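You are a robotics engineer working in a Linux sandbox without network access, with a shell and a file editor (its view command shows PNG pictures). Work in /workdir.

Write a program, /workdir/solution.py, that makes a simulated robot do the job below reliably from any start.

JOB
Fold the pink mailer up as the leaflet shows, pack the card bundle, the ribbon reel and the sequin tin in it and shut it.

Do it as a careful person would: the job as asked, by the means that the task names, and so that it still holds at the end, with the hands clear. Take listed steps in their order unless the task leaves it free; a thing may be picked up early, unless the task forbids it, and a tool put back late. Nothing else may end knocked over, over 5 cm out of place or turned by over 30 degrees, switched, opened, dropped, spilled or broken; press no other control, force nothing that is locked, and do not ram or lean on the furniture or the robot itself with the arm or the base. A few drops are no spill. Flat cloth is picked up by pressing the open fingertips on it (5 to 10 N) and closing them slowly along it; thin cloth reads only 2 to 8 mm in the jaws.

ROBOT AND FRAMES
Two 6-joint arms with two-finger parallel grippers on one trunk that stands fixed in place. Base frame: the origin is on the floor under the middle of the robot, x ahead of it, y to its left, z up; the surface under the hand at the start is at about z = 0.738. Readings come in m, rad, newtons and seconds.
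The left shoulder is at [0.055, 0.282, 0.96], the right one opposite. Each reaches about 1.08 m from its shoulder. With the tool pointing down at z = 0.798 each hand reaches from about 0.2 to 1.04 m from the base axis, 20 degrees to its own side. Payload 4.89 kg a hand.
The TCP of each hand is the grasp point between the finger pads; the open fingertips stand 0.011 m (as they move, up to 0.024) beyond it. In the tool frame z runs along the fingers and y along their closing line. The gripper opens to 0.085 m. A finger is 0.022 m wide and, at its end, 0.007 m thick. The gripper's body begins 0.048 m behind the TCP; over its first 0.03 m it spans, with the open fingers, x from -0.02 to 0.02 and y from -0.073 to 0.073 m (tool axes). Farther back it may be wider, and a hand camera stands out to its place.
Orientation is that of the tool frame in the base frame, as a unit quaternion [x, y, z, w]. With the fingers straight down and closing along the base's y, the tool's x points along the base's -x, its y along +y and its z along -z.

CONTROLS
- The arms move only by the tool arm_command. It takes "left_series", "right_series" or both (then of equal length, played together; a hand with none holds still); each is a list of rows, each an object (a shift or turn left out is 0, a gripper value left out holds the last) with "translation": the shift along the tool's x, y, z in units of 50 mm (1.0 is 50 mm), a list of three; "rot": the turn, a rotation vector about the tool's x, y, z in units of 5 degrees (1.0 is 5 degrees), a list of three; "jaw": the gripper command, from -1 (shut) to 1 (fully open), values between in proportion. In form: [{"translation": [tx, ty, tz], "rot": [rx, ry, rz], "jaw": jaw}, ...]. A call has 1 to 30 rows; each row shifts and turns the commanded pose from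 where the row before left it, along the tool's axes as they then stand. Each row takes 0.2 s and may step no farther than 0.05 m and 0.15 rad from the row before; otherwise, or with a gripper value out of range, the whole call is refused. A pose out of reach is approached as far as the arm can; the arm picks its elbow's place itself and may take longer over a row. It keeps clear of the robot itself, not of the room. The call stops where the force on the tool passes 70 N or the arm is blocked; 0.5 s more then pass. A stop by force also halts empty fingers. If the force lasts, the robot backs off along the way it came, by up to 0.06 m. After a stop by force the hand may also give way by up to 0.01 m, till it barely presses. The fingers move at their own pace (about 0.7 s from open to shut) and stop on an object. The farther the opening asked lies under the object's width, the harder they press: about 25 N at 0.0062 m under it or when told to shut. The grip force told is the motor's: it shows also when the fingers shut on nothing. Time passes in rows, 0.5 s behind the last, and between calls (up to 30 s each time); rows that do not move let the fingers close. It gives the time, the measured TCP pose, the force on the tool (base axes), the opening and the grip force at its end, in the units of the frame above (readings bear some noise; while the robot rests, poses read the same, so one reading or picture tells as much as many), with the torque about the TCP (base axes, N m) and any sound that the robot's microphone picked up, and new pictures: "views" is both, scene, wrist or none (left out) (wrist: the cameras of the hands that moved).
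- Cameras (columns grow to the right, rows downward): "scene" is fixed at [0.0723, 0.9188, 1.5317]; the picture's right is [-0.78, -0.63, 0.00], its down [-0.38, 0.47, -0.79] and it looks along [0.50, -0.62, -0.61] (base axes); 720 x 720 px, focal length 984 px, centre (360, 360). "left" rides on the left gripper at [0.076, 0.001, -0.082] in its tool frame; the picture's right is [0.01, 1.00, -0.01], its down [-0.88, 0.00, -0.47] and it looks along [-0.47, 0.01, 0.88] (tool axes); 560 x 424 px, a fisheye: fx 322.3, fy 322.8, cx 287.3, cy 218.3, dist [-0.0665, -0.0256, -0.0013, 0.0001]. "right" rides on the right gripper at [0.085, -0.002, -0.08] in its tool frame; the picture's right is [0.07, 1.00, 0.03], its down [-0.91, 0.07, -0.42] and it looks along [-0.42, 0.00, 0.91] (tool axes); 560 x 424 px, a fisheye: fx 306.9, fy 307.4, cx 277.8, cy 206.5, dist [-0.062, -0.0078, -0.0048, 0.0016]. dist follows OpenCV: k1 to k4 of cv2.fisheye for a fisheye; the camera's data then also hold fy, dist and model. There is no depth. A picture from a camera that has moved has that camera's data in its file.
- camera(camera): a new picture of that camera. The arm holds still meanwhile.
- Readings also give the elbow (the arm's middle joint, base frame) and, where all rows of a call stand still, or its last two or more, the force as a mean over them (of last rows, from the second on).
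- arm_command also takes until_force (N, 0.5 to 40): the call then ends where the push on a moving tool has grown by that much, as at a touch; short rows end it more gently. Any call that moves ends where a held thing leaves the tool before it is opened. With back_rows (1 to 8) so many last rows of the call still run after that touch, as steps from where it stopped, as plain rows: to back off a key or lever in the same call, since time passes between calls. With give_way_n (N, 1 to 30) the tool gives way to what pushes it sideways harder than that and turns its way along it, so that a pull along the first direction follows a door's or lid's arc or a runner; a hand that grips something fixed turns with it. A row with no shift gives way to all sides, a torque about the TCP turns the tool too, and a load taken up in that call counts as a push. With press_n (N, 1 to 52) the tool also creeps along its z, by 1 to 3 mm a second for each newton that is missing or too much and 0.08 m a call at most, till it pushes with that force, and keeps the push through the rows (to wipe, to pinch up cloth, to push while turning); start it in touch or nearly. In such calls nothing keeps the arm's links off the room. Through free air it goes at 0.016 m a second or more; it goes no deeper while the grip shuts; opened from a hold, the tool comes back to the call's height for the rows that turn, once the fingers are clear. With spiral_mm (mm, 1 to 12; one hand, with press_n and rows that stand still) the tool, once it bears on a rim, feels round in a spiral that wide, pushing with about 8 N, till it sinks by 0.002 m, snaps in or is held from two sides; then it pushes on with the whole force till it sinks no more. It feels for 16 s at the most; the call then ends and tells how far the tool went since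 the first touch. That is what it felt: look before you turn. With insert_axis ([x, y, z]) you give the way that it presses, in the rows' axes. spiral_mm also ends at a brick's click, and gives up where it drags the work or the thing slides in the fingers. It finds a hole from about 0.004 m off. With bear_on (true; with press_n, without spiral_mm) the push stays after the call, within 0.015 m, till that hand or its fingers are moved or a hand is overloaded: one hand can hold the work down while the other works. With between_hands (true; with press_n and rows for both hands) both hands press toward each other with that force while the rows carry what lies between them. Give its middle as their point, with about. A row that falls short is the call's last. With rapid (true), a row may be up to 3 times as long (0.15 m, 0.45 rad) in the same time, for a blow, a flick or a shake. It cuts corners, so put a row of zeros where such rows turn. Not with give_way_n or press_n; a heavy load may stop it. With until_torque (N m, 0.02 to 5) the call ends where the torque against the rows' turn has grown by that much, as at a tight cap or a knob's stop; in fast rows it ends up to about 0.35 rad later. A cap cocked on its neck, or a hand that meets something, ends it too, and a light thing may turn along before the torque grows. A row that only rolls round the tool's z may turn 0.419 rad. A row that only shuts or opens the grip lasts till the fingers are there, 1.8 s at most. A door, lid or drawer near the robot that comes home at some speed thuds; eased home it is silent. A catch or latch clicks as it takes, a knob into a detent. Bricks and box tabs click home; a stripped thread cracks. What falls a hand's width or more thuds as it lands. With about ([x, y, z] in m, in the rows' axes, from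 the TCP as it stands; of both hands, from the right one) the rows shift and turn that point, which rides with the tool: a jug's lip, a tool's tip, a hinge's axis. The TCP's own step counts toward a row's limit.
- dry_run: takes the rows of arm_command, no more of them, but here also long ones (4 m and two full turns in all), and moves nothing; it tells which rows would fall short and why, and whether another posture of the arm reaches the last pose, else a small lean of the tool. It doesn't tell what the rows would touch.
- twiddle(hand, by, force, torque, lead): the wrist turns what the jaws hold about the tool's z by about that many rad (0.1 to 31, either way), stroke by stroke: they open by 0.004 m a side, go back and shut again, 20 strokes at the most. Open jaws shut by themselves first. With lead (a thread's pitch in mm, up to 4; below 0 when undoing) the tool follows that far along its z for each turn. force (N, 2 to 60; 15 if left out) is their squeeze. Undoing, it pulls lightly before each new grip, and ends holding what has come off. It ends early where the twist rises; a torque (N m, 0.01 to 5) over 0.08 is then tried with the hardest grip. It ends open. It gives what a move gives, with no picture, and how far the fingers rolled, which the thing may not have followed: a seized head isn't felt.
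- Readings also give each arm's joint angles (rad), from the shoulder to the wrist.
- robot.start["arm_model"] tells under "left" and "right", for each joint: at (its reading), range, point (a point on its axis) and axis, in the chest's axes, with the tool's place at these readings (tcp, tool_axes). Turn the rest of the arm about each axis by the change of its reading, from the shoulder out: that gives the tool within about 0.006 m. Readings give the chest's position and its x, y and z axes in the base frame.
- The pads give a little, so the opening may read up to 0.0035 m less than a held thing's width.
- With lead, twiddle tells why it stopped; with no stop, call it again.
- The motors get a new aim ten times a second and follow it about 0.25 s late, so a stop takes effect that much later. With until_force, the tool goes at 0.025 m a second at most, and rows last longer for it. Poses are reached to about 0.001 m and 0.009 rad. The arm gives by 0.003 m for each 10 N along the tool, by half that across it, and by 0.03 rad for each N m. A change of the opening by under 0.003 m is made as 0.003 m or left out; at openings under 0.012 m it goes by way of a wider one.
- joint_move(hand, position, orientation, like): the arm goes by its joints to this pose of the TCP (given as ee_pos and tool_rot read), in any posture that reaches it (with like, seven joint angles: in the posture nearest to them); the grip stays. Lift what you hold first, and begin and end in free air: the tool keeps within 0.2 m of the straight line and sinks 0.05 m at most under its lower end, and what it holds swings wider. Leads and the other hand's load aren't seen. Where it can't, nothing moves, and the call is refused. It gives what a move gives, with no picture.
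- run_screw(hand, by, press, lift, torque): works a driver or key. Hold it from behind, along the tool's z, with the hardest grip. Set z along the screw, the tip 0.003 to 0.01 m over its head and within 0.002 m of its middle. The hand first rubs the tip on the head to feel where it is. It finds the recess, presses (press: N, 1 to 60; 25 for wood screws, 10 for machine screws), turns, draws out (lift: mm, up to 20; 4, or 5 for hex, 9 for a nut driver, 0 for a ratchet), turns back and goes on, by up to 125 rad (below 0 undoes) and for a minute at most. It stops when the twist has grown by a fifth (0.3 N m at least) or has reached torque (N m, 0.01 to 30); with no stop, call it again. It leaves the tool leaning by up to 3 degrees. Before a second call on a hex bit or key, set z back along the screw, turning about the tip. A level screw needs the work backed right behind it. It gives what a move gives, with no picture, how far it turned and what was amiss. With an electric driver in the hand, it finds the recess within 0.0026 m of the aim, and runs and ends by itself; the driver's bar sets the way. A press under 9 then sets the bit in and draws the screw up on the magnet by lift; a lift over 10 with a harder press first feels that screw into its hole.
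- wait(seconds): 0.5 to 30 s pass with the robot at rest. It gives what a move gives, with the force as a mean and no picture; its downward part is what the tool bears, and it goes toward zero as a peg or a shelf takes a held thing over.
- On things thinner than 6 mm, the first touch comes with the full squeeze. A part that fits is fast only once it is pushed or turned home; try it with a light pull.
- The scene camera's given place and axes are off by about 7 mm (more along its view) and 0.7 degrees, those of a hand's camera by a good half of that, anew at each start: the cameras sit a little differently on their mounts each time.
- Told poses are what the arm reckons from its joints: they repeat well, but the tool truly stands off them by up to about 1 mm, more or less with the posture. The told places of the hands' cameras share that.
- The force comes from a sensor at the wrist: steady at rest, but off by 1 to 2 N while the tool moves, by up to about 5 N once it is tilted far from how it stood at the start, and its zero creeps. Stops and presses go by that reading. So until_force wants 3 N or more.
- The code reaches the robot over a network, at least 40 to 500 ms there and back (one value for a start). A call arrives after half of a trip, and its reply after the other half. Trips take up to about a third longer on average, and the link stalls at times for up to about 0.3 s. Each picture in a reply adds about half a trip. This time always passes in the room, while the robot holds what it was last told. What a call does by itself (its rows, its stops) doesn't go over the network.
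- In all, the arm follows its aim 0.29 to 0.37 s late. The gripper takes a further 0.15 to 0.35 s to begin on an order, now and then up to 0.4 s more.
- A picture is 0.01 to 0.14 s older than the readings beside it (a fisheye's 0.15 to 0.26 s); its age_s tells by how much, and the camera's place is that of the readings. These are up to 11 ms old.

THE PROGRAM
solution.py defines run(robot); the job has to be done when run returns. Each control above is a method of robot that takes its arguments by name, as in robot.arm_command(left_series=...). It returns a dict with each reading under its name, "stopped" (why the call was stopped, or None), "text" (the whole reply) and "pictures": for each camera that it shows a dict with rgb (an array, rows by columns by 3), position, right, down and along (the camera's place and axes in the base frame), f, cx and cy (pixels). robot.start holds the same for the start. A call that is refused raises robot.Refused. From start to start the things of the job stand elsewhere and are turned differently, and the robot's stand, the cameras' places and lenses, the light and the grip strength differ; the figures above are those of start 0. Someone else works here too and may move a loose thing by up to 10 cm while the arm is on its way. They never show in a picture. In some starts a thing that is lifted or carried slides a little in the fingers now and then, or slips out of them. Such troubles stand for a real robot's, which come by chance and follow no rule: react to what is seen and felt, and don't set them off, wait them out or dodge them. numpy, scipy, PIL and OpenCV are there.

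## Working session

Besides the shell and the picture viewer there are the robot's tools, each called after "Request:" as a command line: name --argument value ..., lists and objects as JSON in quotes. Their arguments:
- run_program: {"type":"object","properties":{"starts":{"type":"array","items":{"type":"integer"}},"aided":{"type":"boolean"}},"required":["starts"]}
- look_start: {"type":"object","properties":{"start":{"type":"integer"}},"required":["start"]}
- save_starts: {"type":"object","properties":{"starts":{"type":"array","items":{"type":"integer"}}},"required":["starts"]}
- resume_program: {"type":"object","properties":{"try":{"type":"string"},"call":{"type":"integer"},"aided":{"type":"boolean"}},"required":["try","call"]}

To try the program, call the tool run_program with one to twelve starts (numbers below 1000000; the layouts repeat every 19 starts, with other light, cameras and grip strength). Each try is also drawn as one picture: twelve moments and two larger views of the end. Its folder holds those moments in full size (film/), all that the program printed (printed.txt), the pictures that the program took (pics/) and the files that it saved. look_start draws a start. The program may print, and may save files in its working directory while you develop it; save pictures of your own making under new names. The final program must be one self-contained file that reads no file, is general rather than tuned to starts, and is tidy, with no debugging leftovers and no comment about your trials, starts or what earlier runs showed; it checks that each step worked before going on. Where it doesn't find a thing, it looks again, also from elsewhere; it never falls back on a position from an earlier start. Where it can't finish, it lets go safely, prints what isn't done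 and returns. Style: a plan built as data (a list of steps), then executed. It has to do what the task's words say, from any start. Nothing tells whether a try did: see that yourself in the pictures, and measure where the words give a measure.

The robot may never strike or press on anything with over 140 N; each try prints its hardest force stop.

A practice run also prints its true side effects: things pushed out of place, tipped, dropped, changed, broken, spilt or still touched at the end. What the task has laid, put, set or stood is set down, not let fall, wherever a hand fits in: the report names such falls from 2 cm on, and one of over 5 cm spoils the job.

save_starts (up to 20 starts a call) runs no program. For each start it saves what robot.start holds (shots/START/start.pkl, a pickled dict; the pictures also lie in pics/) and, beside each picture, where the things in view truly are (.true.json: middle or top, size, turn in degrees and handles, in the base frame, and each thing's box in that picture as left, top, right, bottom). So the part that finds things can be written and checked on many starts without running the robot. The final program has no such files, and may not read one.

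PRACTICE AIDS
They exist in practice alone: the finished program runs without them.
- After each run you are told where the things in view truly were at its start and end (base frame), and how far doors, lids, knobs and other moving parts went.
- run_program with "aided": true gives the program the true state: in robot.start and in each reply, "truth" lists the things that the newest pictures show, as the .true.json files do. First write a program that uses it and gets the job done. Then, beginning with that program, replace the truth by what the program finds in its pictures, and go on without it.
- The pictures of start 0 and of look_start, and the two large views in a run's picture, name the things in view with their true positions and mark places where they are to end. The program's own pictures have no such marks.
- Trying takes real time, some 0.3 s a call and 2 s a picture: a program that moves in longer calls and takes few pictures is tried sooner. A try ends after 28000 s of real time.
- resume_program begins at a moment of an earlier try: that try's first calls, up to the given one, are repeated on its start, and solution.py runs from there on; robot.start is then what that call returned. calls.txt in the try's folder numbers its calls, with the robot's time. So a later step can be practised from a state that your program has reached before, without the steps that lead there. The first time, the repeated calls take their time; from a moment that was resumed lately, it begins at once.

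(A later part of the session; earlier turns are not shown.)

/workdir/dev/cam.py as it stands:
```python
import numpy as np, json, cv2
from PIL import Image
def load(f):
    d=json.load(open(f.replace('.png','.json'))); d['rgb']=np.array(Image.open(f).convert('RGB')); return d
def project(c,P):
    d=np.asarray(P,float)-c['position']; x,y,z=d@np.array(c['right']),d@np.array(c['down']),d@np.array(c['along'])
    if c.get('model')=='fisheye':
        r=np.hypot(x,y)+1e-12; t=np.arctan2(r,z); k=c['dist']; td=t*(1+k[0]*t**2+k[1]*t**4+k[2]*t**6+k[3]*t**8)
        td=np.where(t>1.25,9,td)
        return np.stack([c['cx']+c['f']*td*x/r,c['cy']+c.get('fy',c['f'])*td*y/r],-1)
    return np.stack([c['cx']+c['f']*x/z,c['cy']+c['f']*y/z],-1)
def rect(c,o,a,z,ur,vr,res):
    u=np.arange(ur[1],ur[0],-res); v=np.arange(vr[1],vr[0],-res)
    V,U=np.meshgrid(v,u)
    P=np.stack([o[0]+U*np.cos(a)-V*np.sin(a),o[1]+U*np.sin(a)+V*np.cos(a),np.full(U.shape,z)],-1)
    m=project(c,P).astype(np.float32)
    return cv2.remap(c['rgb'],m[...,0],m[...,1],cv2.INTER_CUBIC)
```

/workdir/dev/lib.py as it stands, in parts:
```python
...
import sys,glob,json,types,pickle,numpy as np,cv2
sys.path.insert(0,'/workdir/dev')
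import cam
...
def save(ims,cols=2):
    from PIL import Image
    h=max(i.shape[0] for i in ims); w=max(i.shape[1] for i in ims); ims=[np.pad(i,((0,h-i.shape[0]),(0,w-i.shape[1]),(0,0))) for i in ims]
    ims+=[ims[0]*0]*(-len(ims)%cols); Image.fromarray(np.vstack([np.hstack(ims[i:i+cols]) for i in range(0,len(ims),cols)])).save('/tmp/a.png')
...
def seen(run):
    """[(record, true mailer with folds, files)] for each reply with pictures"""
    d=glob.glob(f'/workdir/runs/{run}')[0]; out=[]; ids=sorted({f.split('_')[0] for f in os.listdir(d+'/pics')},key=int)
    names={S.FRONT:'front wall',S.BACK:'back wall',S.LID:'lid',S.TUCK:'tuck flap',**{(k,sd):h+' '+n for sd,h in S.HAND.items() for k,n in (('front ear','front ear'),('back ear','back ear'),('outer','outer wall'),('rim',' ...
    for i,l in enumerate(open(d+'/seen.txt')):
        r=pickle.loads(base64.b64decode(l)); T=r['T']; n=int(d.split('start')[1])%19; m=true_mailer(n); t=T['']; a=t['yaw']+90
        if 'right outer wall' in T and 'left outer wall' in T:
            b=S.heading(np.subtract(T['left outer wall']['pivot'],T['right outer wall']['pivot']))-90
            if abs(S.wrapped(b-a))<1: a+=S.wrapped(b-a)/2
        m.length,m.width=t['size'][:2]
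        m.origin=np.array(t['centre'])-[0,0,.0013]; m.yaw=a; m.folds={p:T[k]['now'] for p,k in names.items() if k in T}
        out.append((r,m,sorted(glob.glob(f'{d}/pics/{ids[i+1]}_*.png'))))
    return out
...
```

Request:
run_program --starts '[95,96,97,100,102,104,105,107,108,110]'

```text
start 95: the program ran to its end; ended at 736 s after 212 calls; force stops 0; side effects: none; picture: runs/063_start95/film.png
truly, at the start (base frame, m): pink mailer middle [0.604, 0.19, 0.739], turned -88.0 degrees; card bundle middle [0.778, -0.031, 0.751], turned 53.0 degrees; pink mailer inside top [0.608, 0.19, 0.741], turned -88.0 degrees; ribbon reel middle [0.815, -0.127, 0.751], turned 34.0 degrees; sequin tin middle [0.805, -0.198, 0.752], turned -122.0 degrees; pink mailer left back ear middle [0.694, 0.32, 0.739], turned to 0.0 degrees (shut 90.0, open 0.0); pink mailer left outer wall middle [0.599, 0.323, 0.739], turned to 0.0 degrees (shut 90.0, open 0.0); pink mailer left wall top middle [0.598, 0.358, 0.739], turned to 0.0 degrees (shut 90.0, open 0.0); pink mailer left inner wall middle [0.597, 0.392, 0.739], turned to 0.0 degrees (shut 90.0, open 0.0); pink mailer left lid wing middle [0.789, 0.31, 0.739], turned to 0.0 degrees (shut 90.0, open 0.0); pink mailer back wall middle [0.7, 0.193, 0.739], turned to -0.0 degrees (shut 90.0, open 0.0); pink mailer left front ear middle [0.506, 0.313, 0.739], turned to -0.0 degrees (shut 90.0, open 0.0); pink mailer lid middle [0.793, 0.196, 0.739], turned to -0.0 degrees (shut 90.0, open 0.0); pink mailer right inner wall middle [0.611, -0.012, 0.739], turned to 0.0 degrees (shut 90.0, open 0.0); pink mailer front wall middle [0.509, 0.186, 0.739], turned to 0.0 degrees (shut 90.0, open 0.0); pink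 mailer tuck flap middle [0.883, 0.2, 0.739], turned to -0.0 degrees (shut 90.0, open 0.0)
truly, at the end (base frame, m): pink mailer right wall top middle [0.612, 0.094, 0.802], turned to 91.9 degrees (shut 90.0, open 0.0); pink mailer left wall top middle [0.608, 0.292, 0.802], turned to 93.7 degrees (shut 90.0, open 0.0); pink mailer right lid wing middle [0.613, 0.104, 0.776], turned to 94.4 degrees (shut 90.0, open 0.0); pink mailer right outer wall middle [0.612, 0.091, 0.771], turned to 89.6 degrees (shut 90.0, open 0.0); pink mailer right inner wall middle [0.612, 0.098, 0.771], turned to 87.4 degrees (shut 90.0, open 0.0); pink mailer left lid wing middle [0.61, 0.282, 0.776], turned to 94.5 degrees (shut 90.0, open 0.0); pink mailer left outer wall middle [0.608, 0.295, 0.771], turned to 89.6 degrees (shut 90.0, open 0.0); pink mailer left inner wall middle [0.608, 0.288, 0.77], turned to 85.6 degrees (shut 90.0, open 0.0); pink mailer lid middle [0.61, 0.193, 0.799], turned to 91.2 degrees (shut 90.0, open 0.0); pink mailer front wall middle [0.546, 0.191, 0.77], turned to 89.4 degrees (shut 90.0, open 0.0); pink mailer back wall middle [0.673, 0.194, 0.771], turned to 91.0 degrees (shut 90.0, open 0.0); gift board middle [0.798, -0.107, 0.74], turned 12.0 degrees
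truly, parts that move: pink mailer left back ear turns from 90 (shut) to 0 (open) degrees: 0 at the start, -1 to 155.2 on the way, 89.6 at the end; pink mailer left outer wall turns from 90 (shut) to 0 (open) degrees: 0 at the start, 0 to 93.7 on the way, 89.6 at the end; pink mailer left wall top turns from 90 (shut) to 0 (open) degrees: 0 at the start, 0 to 99.3 on the way, 93.7 at the end; pink mailer left inner wall turns from 90 (shut) to 0 (open) degrees: 0 at the start, 0 to 101.3 on the way, 85.6 at the end; pink mailer left lid wing turns from 90 (shut) to 0 (open) degrees: 0 at the start, -0.8 to 160.2 on the way, 94.5 at the end; pink mailer back wall turns from 90 (shut) to 0 (open) degrees: -0 at the start, -0 to 134.9 on the way, 91 at the end; pink mailer left front ear turns from 90 (shut) to 0 (open) degrees: -0 at the start, -0 to 152.9 on the way, 89.6 at the end; pink mailer lid turns from 90 (shut) to 0 (open) degrees: -0 at the start, -5.9 to 91.2 on the way, 91.2 at the end
The mailer is folded, packed and shut.

start 96: the program ran to its end; ended at 644 s after 213 calls; force stops 0; side effects: none; picture: runs/063_start96/film.png
truly, at the start (base frame, m): pink mailer middle [0.638, 0.174, 0.732], turned -88.0 degrees; card bundle middle [0.943, -0.098, 0.745], turned 109.0 degrees; pink mailer inside top [0.642, 0.175, 0.734], turned -88.0 degrees; ribbon reel middle [0.853, -0.16, 0.745], turned -77.0 degrees; sequin tin middle [0.769, -0.195, 0.746], turned -14.0 degrees; pink mailer left outer wall middle [0.633, 0.299, 0.732], turned to 0.0 degrees (shut 90.0, open 0.0); pink mailer left wall top middle [0.631, 0.334, 0.732], turned to 0.0 degrees (shut 90.0, open 0.0); pink mailer left back ear middle [0.726, 0.296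, 0.732], turned to 0.0 degrees (shut 90.0, open 0.0); pink mailer left inner wall middle [0.63, 0.368, 0.732], turned to 0.0 degrees (shut 90.0, open 0.0); pink mailer left front ear middle [0.54, 0.289, 0.732], turned to -0.0 degrees (shut 90.0, open 0.0); pink mailer back wall middle [0.732, 0.178, 0.732], turned to -0.0 degrees (shut 90.0, open 0.0); pink mailer left lid wing middle [0.821, 0.287, 0.732], turned to 0.0 degrees (shut 90.0, open 0.0); pink mailer front wall middle [0.544, 0.171, 0.732], turned to 0.0 degrees (shut 90.0, open 0.0); pink mailer right inner wall middle [0.645, -0.019, 0.732], turned to 0.0 degrees (shut 90.0, open 0.0); pink mailer lid middle [0.825, 0.182, 0.732], turned to -0.0 degrees (shut 90.0, open 0.0); pink mailer right wall top middle [0.644, 0.015, 0.732], turned to 0.0 degrees (shut 90.0, open 0.0)
truly, at the end (base frame, m): pink mailer right wall top middle [0.643, 0.088, 0.795], turned to 92.0 degrees (shut 90.0, open 0.0); pink mailer left wall top middle [0.641, 0.268, 0.795], turned to 93.7 degrees (shut 90.0, open 0.0); pink mailer right lid wing middle [0.644, 0.098, 0.77], turned to 95.2 degrees (shut 90.0, open 0.0); pink mailer right outer wall middle [0.643, 0.084, 0.764], turned to 89.6 degrees (shut 90.0, open 0.0); pink mailer right inner wall middle [0.643, 0.092, 0.764], turned to 87.4 degrees (shut 90.0, open 0.0); pink mailer left lid wing middle [0.643, 0.258, 0.77], turned to 95.4 degrees (shut 90.0, open 0.0); pink mailer left outer wall middle [0.641, 0.272, 0.764], turned to 89.6 degrees (shut 90.0, open 0.0); pink mailer left inner wall middle [0.641, 0.265, 0.764], turned to 85.7 degrees (shut 90.0, open 0.0); pink mailer lid middle [0.643, 0.178, 0.793], turned to 91.0 degrees (shut 90.0, open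 0.0); pink mailer front wall middle [0.579, 0.177, 0.763], turned to 89.3 degrees (shut 90.0, open 0.0); pink mailer back wall middle [0.705, 0.179, 0.764], turned to 91.1 degrees (shut 90.0, open 0.0); gift board middle [0.854, -0.13, 0.734], turned -66.0 degrees
truly, parts that move: pink mailer left outer wall turns from 90 (shut) to 0 (open) degrees: 0 at the start, 0 to 93.7 on the way, 89.6 at the end; pink mailer left wall top turns from 90 (shut) to 0 (open) degrees: 0 at the start, 0 to 99.5 on the way, 93.7 at the end; pink mailer left back ear turns from 90 (shut) to 0 (open) degrees: 0 at the start, -0.1 to 155.1 on the way, 89.6 at the end; pink mailer left inner wall turns from 90 (shut) to 0 (open) degrees: 0 at the start, 0 to 104.7 on the way, 85.7 at the end; pink mailer left front ear turns from 90 (shut) to 0 (open) degrees: -0 at the start, -0 to 153.8 on the way, 89.6 at the end; pink mailer back wall turns from 90 (shut) to 0 (open) degrees: -0 at the start, -0 to 133.9 on the way, 91.1 at the end; pink mailer left lid wing turns from 90 (shut) to 0 (open) degrees: 0 at the start, -0.6 to 161.8 on the way, 95.4 at the end; pink mailer front wall turns from 90 (shut) to 0 (open) degrees: 0 at the start, 0 to 132.2 on the way, 89.3 at the end
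The mailer is folded, packed and shut.

start 97: the program ran to its end; ended at 840 s after 230 calls; force stops 0; side effects: none; picture: runs/063_start97/film.png
truly, at the start (base frame, m): pink mailer middle [0.71, 0.214, 0.732], turned -90.0 degrees; card bundle middle [0.891, -0.161, 0.745], turned 95.0 degrees; pink mailer inside top [0.714, 0.214, 0.734], turned -90.0 degrees; ribbon reel middle [0.813, -0.196, 0.745], turned -13.0 degrees; sequin tin middle [0.71, -0.234, 0.745], turned 104.0 degrees; pink mailer front wall middle [0.611, 0.214, 0.732], turned to 0.0 degrees (shut 90.0, open 0.0); pink mailer right front ear middle [0.613, 0.093, 0.732], turned to -0.0 degrees (shut 90.0, open 0.0); pink mailer left front ear middle [0.612, 0.335, 0.732], turned to -0.0 degrees (shut 90.0, open 0.0); pink mailer right outer wall middle [0.71, 0.08, 0.732], turned to 0.0 degrees (shut 90.0, open 0.0); pink mailer right wall top middle [0.71, 0.039, 0.732], turned to 0.0 degrees (shut 90.0, open 0.0); pink mailer left outer wall middle [0.71, 0.348, 0.732], turned to 0.0 degrees (shut 90.0, open 0.0); pink mailer right inner wall middle [0.711, -0.001, 0.732], turned to 0.0 degrees (shut 90.0, open 0.0); pink mailer left wall top middle [0.71, 0.389, 0.732], turned to 0.0 degrees (shut 90.0, open 0.0); pink mailer back wall middle [0.809, 0.214, 0.732], turned to -0.0 degrees (shut 90.0, open 0.0); pink mailer right back ear middle [0.808, 0.094, 0.732], turned to 0.0 degrees (shut 90.0, open 0.0); gift board middle [0.805, -0.212, 0.734], turned -67.0 degrees
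truly, at the end (base frame, m): pink mailer right wall top middle [0.733, 0.102, 0.807], turned to 92.7 degrees (shut 90.0, open 0.0); pink mailer left wall top middle [0.73, 0.288, 0.807], turned to 93.0 degrees (shut 90.0, open 0.0); pink mailer right lid wing middle [0.734, 0.113, 0.777], turned to 96.5 degrees (shut 90.0, open 0.0); pink mailer right outer wall middle [0.733, 0.098, 0.77], turned to 89.6 degrees (shut 90.0, open 0.0); pink mailer right inner wall middle [0.733, 0.105, 0.77], turned to 86.8 degrees (shut 90.0, open 0.0); pink mailer left lid wing middle [0.731, 0.277, 0.777], turned to 97.4 degrees (shut 90.0, open 0.0); pink mailer left outer wall middle [0.73, 0.292, 0.77], turned to 89.7 degrees (shut 90.0, open 0.0); pink mailer left inner wall middle [0.73, 0.285, 0.77], turned to 86.4 degrees (shut 90.0, open 0.0); pink mailer lid middle [0.732, 0.195, 0.805], turned to 91.2 degrees (shut 90.0, open 0.0); pink mailer front wall middle [0.669, 0.194, 0.769], turned to 89.3 degrees (shut 90.0, open 0.0); pink mailer back wall middle [0.792, 0.196, 0.77], turned to 91.0 degrees (shut 90.0, open 0.0); gift board middle [0.805, -0.212, 0.734], turned -67.0 degrees
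truly, parts that move: pink mailer front wall turns from 90 (shut) to 0 (open) degrees: 0 at the start, 0 to 122.8 on the way, 89.3 at the end; pink mailer right front ear turns from 90 (shut) to 0 (open) degrees: -0 at the start, -0 to 153.6 on the way, 89.6 at the end; pink mailer left front ear turns from 90 (shut) to 0 (open) degrees: -0 at the start, -0 to 149.1 on the way, 89.6 at the end; pink mailer right outer wall turns from 90 (shut) to 0 (open) degrees: 0 at the start, 0 to 92.9 on the way, 89.6 at the end; pink mailer right wall top turns from 90 (shut) to 0 (open) degrees: 0 at the start, 0 to 99.4 on the way, 92.7 at the end; pink mailer left outer wall turns from 90 (shut) to 0 (open) degrees: 0 at the start, 0 to 93.2 on the way, 89.7 at the end; pink mailer right inner wall turns from 90 (shut) to 0 (open) degrees: 0 at the start, 0 to 104 on the way, 86.8 at the end; pink mailer left wall top turns from 90 (shut) to 0 (open) degrees: 0 at the start, 0 to 99.5 on the way, 93 at the end
The mailer is folded, packed and shut.

start 100: the program ran to its end; ended at 680 s after 220 calls; force stops 0; side effects: none; picture: runs/063_start100/film.png
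truly, at the start (base frame, m): pink mailer middle [0.68, 0.247, 0.749], turned -62.0 degrees; card bundle middle [0.692, -0.067, 0.762], turned -132.0 degrees; pink mailer inside top [0.684, 0.249, 0.75], turned -62.0 degrees; ribbon reel middle [0.711, -0.169, 0.761], turned -129.0 degrees; sequin tin middle [0.747, -0.246, 0.762], turned 8.0 degrees; pink mailer left outer wall middle [0.616, 0.368, 0.749], turned to -0.0 degrees (shut 90.0, open 0.0); pink mailer left back ear middle [0.707, 0.401, 0.749], turned to 0.0 degrees (shut 90.0, open 0.0); pink mailer back wall middle [0.766, 0.292, 0.749], turned to -0.0 degrees (shut 90.0, open 0.0); pink mailer left wall top middle [0.597, 0.403, 0.749], turned to 0.0 degrees (shut 90.0, open 0.0); pink mailer left front ear middle [0.537, 0.311, 0.749], turned to -0.0 degrees (shut 90.0, open 0.0); pink mailer front wall middle [0.594, 0.201, 0.749], turned to 0.0 degrees (shut 90.0, open 0.0); pink mailer left inner wall middle [0.578, 0.438, 0.749], turned to 0.0 degrees (shut 90.0, open 0.0); pink mailer left lid wing middle [0.796, 0.44, 0.749], turned to 0.0 degrees (shut 90.0, open 0.0); pink mailer lid middle [0.85, 0.337, 0.749], turned to -0.0 degrees (shut 90.0, open 0.0); pink mailer right back ear middle [0.823, 0.182, 0.749], turned to 0.0 degrees (shut 90.0, open 0.0); pink mailer right outer wall middle [0.744, 0.126, 0.749], turned to -0.0 degrees (shut 90.0, open 0.0)
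truly, at the end (base frame, m): pink mailer right wall top middle [0.694, 0.175, 0.822], turned to 93.2 degrees (shut 90.0, open 0.0); pink mailer left wall top middle [0.636, 0.36, 0.822], turned to 93.8 degrees (shut 90.0, open 0.0); pink mailer right lid wing middle [0.692, 0.186, 0.792], turned to 97.2 degrees (shut 90.0, open 0.0); pink mailer right outer wall middle [0.695, 0.172, 0.786], turned to 89.6 degrees (shut 90.0, open 0.0); pink mailer right inner wall middle [0.693, 0.178, 0.786], turned to 86.3 degrees (shut 90.0, open 0.0); pink mailer left lid wing middle [0.64, 0.349, 0.792], turned to 96.1 degrees (shut 90.0, open 0.0); pink mailer left outer wall middle [0.635, 0.363, 0.786], turned to 89.7 degrees (shut 90.0, open 0.0); pink mailer left inner wall middle [0.637, 0.356, 0.786], turned to 85.7 degrees (shut 90.0, open 0.0); pink mailer lid middle [0.665, 0.267, 0.82], turned to 91.2 degrees (shut 90.0, open 0.0); pink mailer front wall middle [0.607, 0.249, 0.785], turned to 89.3 degrees (shut 90.0, open 0.0); pink mailer back wall middle [0.722, 0.285, 0.786], turned to 91.0 degrees (shut 90.0, open 0.0); gift board middle [0.715, -0.138, 0.75], turned 12.0 degrees
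truly, parts that move: pink mailer left outer wall turns from 90 (shut) to 0 (open) degrees: -0 at the start, -0 to 93.2 on the way, 89.7 at the end; pink mailer left back ear turns from 90 (shut) to 0 (open) degrees: 0 at the start, -1.6 to 153.4 on the way, 89.6 at the end; pink mailer back wall turns from 90 (shut) to 0 (open) degrees: -0 at the start, -0 to 135.7 on the way, 91 at the end; pink mailer left wall top turns from 90 (shut) to 0 (open) degrees: 0 at the start, 0 to 99.5 on the way, 93.8 at the end; pink mailer left front ear turns from 90 (shut) to 0 (open) degrees: -0 at the start, -0 to 148.3 on the way, 89.5 at the end; pink mailer front wall turns from 90 (shut) to 0 (open) degrees: 0 at the start, 0 to 119.5 on the way, 89.3 at the end; pink mailer left inner wall turns from 90 (shut) to 0 (open) degrees: 0 at the start, 0 to 99.4 on the way, 85.7 at the end; pink mailer left lid wing turns from 90 (shut) to 0 (open) degrees: 0 at the start, -0.8 to 163.3 on the way, 96.1 at the end
The mailer is folded, packed and shut.

start 102: the program ran to its end; ended at 676 s after 223 calls; force stops 0; side effects: none; picture: runs/063_start102/film.png
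truly, at the start (base frame, m): pink mailer middle [0.572, 0.374, 0.747], turned -79.0 degrees; card bundle middle [0.802, 0.029, 0.759], turned 18.0 degrees; pink mailer inside top [0.576, 0.375, 0.748], turned -79.0 degrees; ribbon reel middle [0.878, 0.078, 0.76], turned 160.0 degrees; sequin tin middle [0.944, 0.097, 0.759], turned 147.0 degrees; pink mailer left wall top middle [0.539, 0.548, 0.747], turned to 0.0 degrees (shut 90.0, open 0.0); pink mailer left outer wall middle [0.546, 0.511, 0.747], turned to 0.0 degrees (shut 90.0, open 0.0); pink mailer left inner wall middle [0.532, 0.584, 0.747], turned to 0.0 degrees (shut 90.0, open 0.0); pink mailer left back ear middle [0.641, 0.519, 0.747], turned to 0.0 degrees (shut 90.0, open 0.0); pink mailer left front ear middle [0.455, 0.484, 0.747], turned to -0.0 degrees (shut 90.0, open 0.0); pink mailer right inner wall middle [0.612, 0.165, 0.747], turned to 0.0 degrees (shut 90.0, open 0.0); pink mailer left lid wing middle [0.737, 0.527, 0.747], turned to 0.0 degrees (shut 90.0, open 0.0); pink mailer back wall middle [0.666, 0.392, 0.747], turned to -0.0 degrees (shut 90.0, open 0.0); pink mailer right wall top middle [0.605, 0.201, 0.747], turned to 0.0 degrees (shut 90.0, open 0.0); pink mailer front wall middle [0.478, 0.357, 0.747], turned to 0.0 degrees (shut 90.0, open 0.0); pink mailer right front ear middle [0.503, 0.23, 0.747], turned to -0.0 degrees (shut 90.0, open 0.0)
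truly, at the end (base frame, m): pink mailer right wall top middle [0.687, 0.2, 0.815], turned to 92.2 degrees (shut 90.0, open 0.0); pink mailer left wall top middle [0.657, 0.401, 0.815], turned to 92.8 degrees (shut 90.0, open 0.0); pink mailer right lid wing middle [0.687, 0.211, 0.787], turned to 96.4 degrees (shut 90.0, open 0.0); pink mailer right outer wall middle [0.688, 0.197, 0.781], turned to 89.6 degrees (shut 90.0, open 0.0); pink mailer right inner wall middle [0.687, 0.204, 0.781], turned to 87.2 degrees (shut 90.0, open 0.0); pink mailer left lid wing middle [0.66, 0.39, 0.787], turned to 97.5 degrees (shut 90.0, open 0.0); pink mailer left outer wall middle [0.656, 0.405, 0.781], turned to 89.6 degrees (shut 90.0, open 0.0); pink mailer left inner wall middle [0.657, 0.398, 0.781], turned to 86.6 degrees (shut 90.0, open 0.0); pink mailer lid middle [0.672, 0.301, 0.813], turned to 91.2 degrees (shut 90.0, open 0.0); pink mailer front wall middle [0.61, 0.291, 0.781], turned to 89.3 degrees (shut 90.0, open 0.0); pink mailer back wall middle [0.733, 0.31, 0.781], turned to 91.0 degrees (shut 90.0, open 0.0); gift board middle [0.858, 0.072, 0.748], turned 123.0 degrees; leaflet middle [0.968, 0.516, 0.878], turned -68.0 degrees
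truly, parts that move: pink mailer left wall top turns from 90 (shut) to 0 (open) degrees: 0 at the start, 0 to 99.5 on the way, 92.8 at the end; pink mailer left outer wall turns from 90 (shut) to 0 (open) degrees: 0 at the start, 0 to 93.8 on the way, 89.6 at the end; pink mailer left inner wall turns from 90 (shut) to 0 (open) degrees: 0 at the start, 0 to 105.3 on the way, 86.6 at the end; pink mailer left back ear turns from 90 (shut) to 0 (open) degrees: 0 at the start, -1.6 to 155.3 on the way, 89.5 at the end; pink mailer left front ear turns from 90 (shut) to 0 (open) degrees: -0 at the start, -0 to 152 on the way, 89.5 at the end; pink mailer right inner wall turns from 90 (shut) to 0 (open) degrees: 0 at the start, 0 to 103.8 on the way, 87.2 at the end; pink mailer left lid wing turns from 90 (shut) to 0 (open) degrees: 0 at the start, -0.8 to 165.5 on the way, 97.5 at the end; pink mailer back wall turns from 90 (shut) to 0 (open) degrees: -0 at the start, -0 to 135.5 on the way, 91 at the end
The mailer is folded, packed and shut.

start 104: the program ran to its end; ended at 709 s after 218 calls; force stops 0; side effects: none; picture: runs/063_start104/film.png
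truly, at the start (base frame, m): pink mailer middle [0.516, 0.183, 0.75], turned -123.0 degrees; card bundle middle [0.715, -0.134, 0.764], turned -173.0 degrees; pink mailer inside top [0.52, 0.181, 0.752], turned -123.0 degrees; ribbon reel middle [0.633, -0.157, 0.763], turned -31.0 degrees; sequin tin middle [0.554, -0.205, 0.762], turned 148.0 degrees; spray bottle middle [0.6, -0.451, 0.883], turned -71.0 degrees; gift board middle [0.654, -0.173, 0.752], turned -69.0 degrees; pink mailer left outer wall middle [0.592, 0.299, 0.75], turned to -0.0 degrees (shut 90.0, open 0.0); mug middle [0.752, -0.367, 0.794], turned 167.0 degrees; pink mailer left wall top middle [0.614, 0.331, 0.75], turned to 0.0 degrees (shut 90.0, open 0.0); pink mailer left front ear middle [0.509, 0.339, 0.75], turned to -0.0 degrees (shut 90.0, open 0.0); pink mailer left inner wall middle [0.634, 0.363, 0.75], turned to 0.0 degrees (shut 90.0, open 0.0); pink mailer left back ear middle [0.662, 0.238, 0.75], turned to 0.0 degrees (shut 90.0, open 0.0); pink mailer front wall middle [0.439, 0.234, 0.75], turned to 0.0 degrees (shut 90.0, open 0.0); pink mailer back wall middle [0.594, 0.132, 0.75], turned to -0.0 degrees (shut 90.0, open 0.0); pink mailer right lid wing middle [0.606, -0.017, 0.75], turned to 0.0 degrees (shut 90.0, open 0.0)
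truly, at the end (base frame, m): pink mailer right wall top middle [0.597, 0.207, 0.82], turned to 92.1 degrees (shut 90.0, open 0.0); pink mailer left wall top middle [0.595, 0.407, 0.82], turned to 93.7 degrees (shut 90.0, open 0.0); pink mailer right lid wing middle [0.598, 0.218, 0.792], turned to 95.8 degrees (shut 90.0, open 0.0); pink mailer right outer wall middle [0.597, 0.204, 0.786], turned to 89.6 degrees (shut 90.0, open 0.0); pink mailer right inner wall middle [0.597, 0.211, 0.786], turned to 87.3 degrees (shut 90.0, open 0.0); pink mailer left lid wing middle [0.596, 0.396, 0.792], turned to 97.7 degrees (shut 90.0, open 0.0); pink mailer left outer wall middle [0.594, 0.411, 0.786], turned to 89.6 degrees (shut 90.0, open 0.0); pink mailer left inner wall middle [0.595, 0.404, 0.785], turned to 85.7 degrees (shut 90.0, open 0.0); pink mailer lid middle [0.596, 0.307, 0.818], turned to 91.4 degrees (shut 90.0, open 0.0); pink mailer front wall middle [0.537, 0.307, 0.785], turned to 89.4 degrees (shut 90.0, open 0.0); pink mailer back wall middle [0.653, 0.308, 0.785], turned to 91.0 degrees (shut 90.0, open 0.0); purple t-shirt middle [0.758, 0.682, 0.78], its own corners (two of the hem, then the upper outer ends) [[0.837, 0.694, 0.75], [0.766, 0.678, 0.75], [0.7, 0.775, 0.75], [0.82, 0.61, 0.75]], the middle of its top edge [0.673, 0.696, 0.754], 20% lying open; gift board middle [0.654, -0.173, 0.752], turned -69.0 degrees
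truly, parts that move: pink mailer left outer wall turns from 90 (shut) to 0 (open) degrees: -0 at the start, -0 to 93.4 on the way, 89.6 at the end; pink mailer left wall top turns from 90 (shut) to 0 (open) degrees: 0 at the start, 0 to 99.5 on the way, 93.7 at the end; pink mailer left front ear turns from 90 (shut) to 0 (open) degrees: -0 at the start, -0 to 150.7 on the way, 89.5 at the end; pink mailer left inner wall turns from 90 (shut) to 0 (open) degrees: 0 at the start, 0 to 103 on the way, 85.7 at the end; pink mailer left back ear turns from 90 (shut) to 0 (open) degrees: 0 at the start, -1.1 to 155.2 on the way, 89.5 at the end; pink mailer front wall turns from 90 (shut) to 0 (open) degrees: 0 at the start, 0 to 116.2 on the way, 89.4 at the end; pink mailer back wall turns from 90 (shut) to 0 (open) degrees: -0 at the start, -0 to 135.1 on the way, 91 at the end; pink mailer right lid wing turns from 90 (shut) to 0 (open) degrees: 0 at the start, 0 to 163.2 on the way, 95.8 at the end
The mailer is folded, packed and shut.

start 105: the program ran to its end; ended at 734 s after 237 calls; force stops 0; side effects: none; picture: runs/063_start105/film.png
truly, at the start (base frame, m): pink mailer middle [0.436, 0.124, 0.751], turned -139.0 degrees; card bundle middle [0.562, -0.266, 0.764], turned -124.0 degrees; pink mailer inside top [0.439, 0.121, 0.753], turned -139.0 degrees; ribbon reel middle [0.472, -0.284, 0.763], turned -80.0 degrees; sequin tin middle [0.416, -0.243, 0.764], turned 75.0 degrees; gift board middle [0.496, -0.262, 0.753], turned -94.0 degrees; mug middle [0.527, -0.47, 0.8], turned -4.0 degrees; pink mailer left inner wall middle [0.59, 0.257, 0.751], turned to 0.0 degrees (shut 90.0, open 0.0); pink mailer left wall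 top middle [0.563, 0.234, 0.751], turned to 0.0 degrees (shut 90.0, open 0.0); pink mailer left back ear middle [0.586, 0.139, 0.751], turned to 0.0 degrees (shut 90.0, open 0.0); pink mailer left outer wall middle [0.537, 0.211, 0.751], turned to -0.0 degrees (shut 90.0, open 0.0); pink mailer left lid wing middle [0.637, 0.065, 0.751], turned to 0.0 degrees (shut 90.0, open 0.0); pink mailer left front ear middle [0.472, 0.271, 0.751], turned to -0.0 degrees (shut 90.0, open 0.0); pink mailer tuck flap middle [0.606, -0.072, 0.751], turned to -0.0 degrees (shut 90.0, open 0.0); pink mailer right lid wing middle [0.466, -0.083, 0.751], turned to 0.0 degrees (shut 90.0, open 0.0); pink mailer back wall middle [0.495, 0.057, 0.751], turned to -0.0 degrees (shut 90.0, open 0.0)
truly, at the end (base frame, m): pink mailer right wall top middle [0.571, 0.116, 0.815], turned to 92.2 degrees (shut 90.0, open 0.0); pink mailer left wall top middle [0.579, 0.311, 0.815], turned to 93.7 degrees (shut 90.0, open 0.0); pink mailer right lid wing middle [0.573, 0.126, 0.789], turned to 95.7 degrees (shut 90.0, open 0.0); pink mailer right outer wall middle [0.571, 0.112, 0.783], turned to 89.6 degrees (shut 90.0, open 0.0); pink mailer right inner wall middle [0.571, 0.12, 0.783], turned to 87.1 degrees (shut 90.0, open 0.0); pink mailer left lid wing middle [0.579, 0.301, 0.789], turned to 95.9 degrees (shut 90.0, open 0.0); pink mailer left outer wall middle [0.579, 0.315, 0.783], turned to 89.6 degrees (shut 90.0, open 0.0); pink mailer left inner wall middle [0.578, 0.308, 0.783], turned to 85.7 degrees (shut 90.0, open 0.0); pink mailer lid middle [0.575, 0.214, 0.813], turned to 91.2 degrees (shut 90.0, open 0.0); pink mailer front wall middle [0.518, 0.216, 0.783], turned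 to 89.2 degrees (shut 90.0, open 0.0); pink mailer back wall middle [0.631, 0.211, 0.783], turned to 91.2 degrees (shut 90.0, open 0.0); purple t-shirt middle [0.783, 0.565, 0.782], its own corners (two of the hem, then the upper outer ends) [[0.862, 0.559, 0.751], [0.789, 0.561, 0.751], [0.748, 0.67, 0.751], [0.826, 0.482, 0.751]], the middle of its top edge [0.703, 0.599, 0.755], 20% lying open; leaflet middle [0.9, 0.041, 0.882], turned -98.0 degrees; gift board middle [0.496, -0.262, 0.753], turned -94.0 degrees
truly, parts that move: pink mailer left inner wall turns from 90 (shut) to 0 (open) degrees: 0 at the start, 0 to 108 on the way, 85.7 at the end; pink mailer left wall top turns from 90 (shut) to 0 (open) degrees: 0 at the start, 0 to 99.4 on the way, 93.7 at the end; pink mailer left back ear turns from 90 (shut) to 0 (open) degrees: 0 at the start, -1.4 to 157 on the way, 89.5 at the end; pink mailer left outer wall turns from 90 (shut) to 0 (open) degrees: -0 at the start, -0 to 93.7 on the way, 89.6 at the end; pink mailer left lid wing turns from 90 (shut) to 0 (open) degrees: 0 at the start, -0.7 to 162.7 on the way, 95.9 at the end; pink mailer left front ear turns from 90 (shut) to 0 (open) degrees: -0 at the start, -0 to 151.8 on the way, 89.5 at the end; pink mailer tuck flap turns from 90 (shut) to 0 (open) degrees: -0 at the start, -0.2 to 112.6 on the way, 88.4 at the end; pink mailer right lid wing turns from 90 (shut) to 0 (open) degrees: 0 at the start, -0.4 to 162.6 on the way, 95.7 at the end
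The mailer is folded, packed and shut.

start 107: the program ran to its end; ended at 745 s after 216 calls; force stops 0; side effects: none; picture: runs/063_start107/film.png
truly, at the start (base frame, m): pink mailer middle [0.573, 0.204, 0.737], turned -77.0 degrees; card bundle middle [0.732, -0.002, 0.75], turned 84.0 degrees; pink mailer inside top [0.577, 0.205, 0.739], turned -77.0 degrees; ribbon reel middle [0.771, -0.108, 0.75], turned 51.0 degrees; sequin tin middle [0.8, -0.171, 0.751], turned 123.0 degrees; pink mailer right inner wall middle [0.621, -0.003, 0.737], turned to 0.0 degrees (shut 90.0, open 0.0); pink mailer right wall top middle [0.613, 0.032, 0.737], turned to 0.0 degrees (shut 90.0, open 0.0); pink mailer right front ear middle [0.512, 0.058, 0.737], turned to -0.0 degrees (shut 90.0, open 0.0); pink mailer left outer wall middle [0.542, 0.339, 0.737], turned to -0.0 degrees (shut 90.0, open 0.0); pink mailer right outer wall middle [0.605, 0.068, 0.737], turned to -0.0 degrees (shut 90.0, open 0.0); pink mailer left wall top middle [0.533, 0.375, 0.737], turned to 0.0 degrees (shut 90.0, open 0.0); pink mailer left back ear middle [0.634, 0.35, 0.737], turned to 0.0 degrees (shut 90.0, open 0.0); pink mailer left front ear middle [0.454, 0.308, 0.737], turned to -0.0 degrees (shut 90.0, open 0.0); gift board middle [0.761, -0.077, 0.739], turned 14.0 degrees; pink mailer left inner wall middle [0.525, 0.411, 0.737], turned to 0.0 degrees (shut 90.0, open 0.0); pink mailer back wall middle [0.664, 0.225, 0.737], turned to -0.0 degrees (shut 90.0, open 0.0)
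truly, at the end (base frame, m): pink mailer right wall top middle [0.587, 0.109, 0.805], turned to 92.3 degrees (shut 90.0, open 0.0); pink mailer left wall top middle [0.567, 0.313, 0.805], turned to 93.6 degrees (shut 90.0, open 0.0); pink mailer right lid wing middle [0.587, 0.121, 0.778], turned to 96.6 degrees (shut 90.0, open 0.0); pink mailer right outer wall middle [0.587, 0.106, 0.771], turned to 89.6 degrees (shut 90.0, open 0.0); pink mailer right inner wall middle [0.587, 0.113, 0.771], turned to 87.1 degrees (shut 90.0, open 0.0); pink mailer left lid wing middle [0.57, 0.302, 0.778], turned to 96.1 degrees (shut 90.0, open 0.0); pink mailer left outer wall middle [0.567, 0.316, 0.771], turned to 89.6 degrees (shut 90.0, open 0.0); pink mailer left inner wall middle [0.568, 0.309, 0.771], turned to 85.8 degrees (shut 90.0, open 0.0); pink mailer lid middle [0.578, 0.211, 0.803], turned to 91.3 degrees (shut 90.0, open 0.0); pink mailer front wall middle [0.517, 0.205, 0.771], turned to 89.3 degrees (shut 90.0, open 0.0); pink mailer back wall middle [0.636, 0.217, 0.771], turned to 91.0 degrees (shut 90.0, open 0.0); gift board middle [0.761, -0.078, 0.739], turned 14.0 degrees
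truly, parts that move: pink mailer right inner wall turns from 90 (shut) to 0 (open) degrees: 0 at the start, 0 to 105 on the way, 87.1 at the end; pink mailer right wall top turns from 90 (shut) to 0 (open) degrees: 0 at the start, 0 to 98.9 on the way, 92.3 at the end; pink mailer right front ear turns from 90 (shut) to 0 (open) degrees: -0 at the start, -0 to 158.5 on the way, 89.5 at the end; pink mailer left outer wall turns from 90 (shut) to 0 (open) degrees: -0 at the start, -0 to 93.8 on the way, 89.6 at the end; pink mailer right outer wall turns from 90 (shut) to 0 (open) degrees: -0 at the start, -0 to 93.7 on the way, 89.6 at the end; pink mailer left wall top turns from 90 (shut) to 0 (open) degrees: 0 at the start, 0 to 99.4 on the way, 93.6 at the end; pink mailer left back ear turns from 90 (shut) to 0 (open) degrees: 0 at the start, -1.8 to 155.2 on the way, 89.5 at the end; pink mailer left front ear turns from 90 (shut) to 0 (open) degrees: -0 at the start, -0 to 150.9 on the way, 89.5 at the end
The mailer is folded, packed and shut.

start 108: the program ran to its end; ended at 731 s after 228 calls; force stops 0; side effects: none; picture: runs/063_start108/film.png
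truly, at the start (base frame, m): pink mailer middle [0.544, 0.122, 0.736], turned -63.0 degrees; card bundle middle [0.428, -0.094, 0.748], turned -57.0 degrees; pink mailer inside top [0.547, 0.124, 0.737], turned -63.0 degrees; ribbon reel middle [0.464, -0.178, 0.748], turned -126.0 degrees; sequin tin middle [0.476, -0.238, 0.748], turned -109.0 degrees; pink mailer back wall middle [0.629, 0.166, 0.736], turned to -0.0 degrees (shut 90.0, open 0.0); pink mailer left back ear middle [0.571, 0.274, 0.736], turned to 0.0 degrees (shut 90.0, open 0.0); pink mailer lid middle [0.712, 0.21, 0.736], turned to -0.0 degrees (shut 90.0, open 0.0); pink mailer left lid wing middle [0.659, 0.311, 0.736], turned to 0.0 degrees (shut 90.0, open 0.0); pink mailer right back ear middle [0.683, 0.057, 0.736], turned to 0.0 degrees (shut 90.0, open 0.0); pink mailer left outer wall middle [0.481, 0.242, 0.736], turned to -0.0 degrees (shut 90.0, open 0.0); pink mailer right lid wing middle [0.765, 0.108, 0.736], turned to 0.0 degrees (shut 90.0, open 0.0); pink mailer left wall top middle [0.463, 0.277, 0.736], turned to 0.0 degrees (shut 90.0, open 0.0); pink mailer right outer wall middle [0.606, 0.002, 0.736], turned to -0.0 degrees (shut 90.0, open 0.0); pink mailer tuck flap middle [0.792, 0.251, 0.736], turned to -0.0 degrees (shut 90.0, open 0.0); pink mailer front wall middle [0.459, 0.078, 0.736], turned to 0.0 degrees (shut 90.0, open 0.0)
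truly, at the end (base frame, m): pink mailer right wall top middle [0.603, 0.072, 0.808], turned to 92.1 degrees (shut 90.0, open 0.0); pink mailer left wall top middle [0.556, 0.258, 0.808], turned to 93.6 degrees (shut 90.0, open 0.0); pink mailer right lid wing middle [0.602, 0.083, 0.779], turned to 95.4 degrees (shut 90.0, open 0.0); pink mailer right outer wall middle [0.604, 0.069, 0.772], turned to 89.6 degrees (shut 90.0, open 0.0); pink mailer right inner wall middle [0.602, 0.076, 0.772], turned to 87.4 degrees (shut 90.0, open 0.0); pink mailer left lid wing middle [0.56, 0.247, 0.779], turned to 96.6 degrees (shut 90.0, open 0.0); pink mailer left outer wall middle [0.556, 0.261, 0.772], turned to 89.6 degrees (shut 90.0, open 0.0); pink mailer left inner wall middle [0.557, 0.254, 0.772], turned to 85.8 degrees (shut 90.0, open 0.0); pink mailer lid middle [0.58, 0.165, 0.806], turned to 91.2 degrees (shut 90.0, open 0.0); pink mailer front wall middle [0.522, 0.15, 0.771], turned to 89.3 degrees (shut 90.0, open 0.0); pink mailer back wall middle [0.637, 0.179, 0.772], turned to 91.0 degrees (shut 90.0, open 0.0); gift board middle [0.457, -0.158, 0.737], turned 27.0 degrees
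truly, parts that move: pink mailer back wall turns from 90 (shut) to 0 (open) degrees: -0 at the start, -0 to 135.5 on the way, 91 at the end; pink mailer left back ear turns from 90 (shut) to 0 (open) degrees: 0 at the start, -1.4 to 154.1 on the way, 89.5 at the end; pink mailer lid turns from 90 (shut) to 0 (open) degrees: -0 at the start, -7.7 to 91.2 on the way, 91.2 at the end; pink mailer left lid wing turns from 90 (shut) to 0 (open) degrees: 0 at the start, -0.7 to 163.8 on the way, 96.6 at the end; pink mailer right back ear turns from 90 (shut) to 0 (open) degrees: 0 at the start, -1.6 to 157.8 on the way, 89.6 at the end; pink mailer left outer wall turns from 90 (shut) to 0 (open) degrees: -0 at the start, -0 to 93.8 on the way, 89.6 at the end; pink mailer right lid wing turns from 90 (shut) to 0 (open) degrees: 0 at the start, -0.3 to 162.2 on the way, 95.4 at the end; pink mailer left wall top turns from 90 (shut) to 0 (open) degrees: 0 at the start, 0 to 99.5 on the way, 93.6 at the end
The mailer is folded, packed and shut.

start 110: the program ran to its end; ended at 628 s after 211 calls; force stops 0; side effects: none; picture: runs/063_start110/film.png
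truly, at the start (base frame, m): pink mailer middle [0.504, 0.094, 0.739], turned -90.0 degrees; card bundle middle [0.706, -0.159, 0.752], turned -104.0 degrees; pink mailer inside top [0.509, 0.094, 0.74], turned -90.0 degrees; ribbon reel middle [0.586, -0.271, 0.752], turned -3.0 degrees; sequin tin middle [0.614, -0.202, 0.752], turned 159.0 degrees; pink mailer left lid wing middle [0.697, 0.209, 0.739], turned to 0.0 degrees (shut 90.0, open 0.0); pink mailer left back ear middle [0.6, 0.219, 0.739], turned to 0.0 degrees (shut 90.0, open 0.0); pink mailer lid middle [0.696, 0.093, 0.739], turned to 0.0 degrees (shut 90.0, open 0.0); pink mailer back wall middle [0.601, 0.093, 0.739], turned to -0.0 degrees (shut 90.0, open 0.0); pink mailer left outer wall middle [0.505, 0.23, 0.739], turned to 0.0 degrees (shut 90.0, open 0.0); pink mailer left wall top middle [0.506, 0.268, 0.739], turned to 0.0 degrees (shut 90.0, open 0.0); pink mailer tuck flap middle [0.787, 0.092, 0.739], turned to -0.0 degrees (shut 90.0, open 0.0); pink mailer left inner wall middle [0.506, 0.306, 0.739], turned to 0.0 degrees (shut 90.0, open 0.0); mug middle [0.589, -0.513, 0.785], turned 166.0 degrees; gift board middle [0.644, -0.21, 0.74], turned -43.0 degrees; pink mailer right inner wall middle [0.503, -0.117, 0.739], turned to 0.0 degrees (shut 90.0, open 0.0)
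truly, at the end (base frame, m): pink mailer right wall top middle [0.507, -0.001, 0.808], turned to 92.9 degrees (shut 90.0, open 0.0); pink mailer left wall top middle [0.507, 0.195, 0.808], turned to 93.6 degrees (shut 90.0, open 0.0); pink mailer right lid wing middle [0.508, 0.01, 0.78], turned to 95.8 degrees (shut 90.0, open 0.0); pink mailer right outer wall middle [0.507, -0.004, 0.774], turned to 89.6 degrees (shut 90.0, open 0.0); pink mailer right inner wall middle [0.507, 0.003, 0.773], turned to 86.5 degrees (shut 90.0, open 0.0); pink mailer left lid wing middle [0.508, 0.185, 0.78], turned to 95.3 degrees (shut 90.0, open 0.0); pink mailer left outer wall middle [0.507, 0.199, 0.774], turned to 89.6 degrees (shut 90.0, open 0.0); pink mailer left inner wall middle [0.507, 0.192, 0.773], turned to 85.8 degrees (shut 90.0, open 0.0); pink mailer lid middle [0.507, 0.097, 0.806], turned to 91.1 degrees (shut 90.0, open 0.0); pink mailer front wall middle [0.445, 0.097, 0.773], turned to 89.3 degrees (shut 90.0, open 0.0); pink mailer tuck flap middle [0.448, 0.097, 0.772], turned to 88.5 degrees (shut 90.0, open 0.0); pink mailer back wall middle [0.568, 0.097, 0.773], turned to 91.1 degrees (shut 90.0, open 0.0); gift board middle [0.644, -0.21, 0.74], turned -43.0 degrees
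truly, parts that move: pink mailer left lid wing turns from 90 (shut) to 0 (open) degrees: 0 at the start, -0.7 to 161.4 on the way, 95.3 at the end; pink mailer left back ear turns from 90 (shut) to 0 (open) degrees: 0 at the start, -1.1 to 152.2 on the way, 89.5 at the end; pink mailer lid turns from 90 (shut) to 0 (open) degrees: 0 at the start, -6.6 to 91.1 on the way, 91.1 at the end; pink mailer back wall turns from 90 (shut) to 0 (open) degrees: -0 at the start, -0 to 135.1 on the way, 91.1 at the end; pink mailer left outer wall turns from 90 (shut) to 0 (open) degrees: 0 at the start, 0 to 93.7 on the way, 89.6 at the end; pink mailer left wall top turns from 90 (shut) to 0 (open) degrees: 0 at the start, 0 to 99.5 on the way, 93.6 at the end; pink mailer tuck flap turns from 90 (shut) to 0 (open) degrees: -0 at the start, -0.2 to 112 on the way, 88.5 at the end; pink mailer left inner wall turns from 90 (shut) to 0 (open) degrees: 0 at the start, 0 to 105.3 on the way, 85.8 at the end
The mailer is folded, packed and shut.
```

```bash
cd /workdir && cp solution.py dev/solution_run63.py && rm -rf dev/src_run63 && cp -r src dev/src_run63
cat > dev/k <<'E'
#!/usr/bin/env python3
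"""k runglob: the open, packed box and the shut one, for each try"""
import sys; sys.path.insert(0,'/workdir/dev')
from lib import *
ims=[]
for d in sorted(glob.glob('/workdir/runs/'+sys.argv[1]),key=lambda d:int(d.split('start')[1])):
    both=[f for f in sorted(glob.glob(d+'/pics/*_right.png')) if os.path.exists(f.replace('right','left'))]
    for f in (both[-2],both[-1]):
        im=cam.load(f)['rgb'][140:340,170:390]; im=cv2.resize(im,None,fx=1.6,fy=1.6,interpolation=cv2.INTER_CUBIC)
        cv2.putText(im,d.split('start')[1],(4,20),0,.7,(255,255,0),2); ims.append(im)
save(ims,4)
E
chmod +x dev/k; dev/k '063_*'
```

```text
(no output)
```

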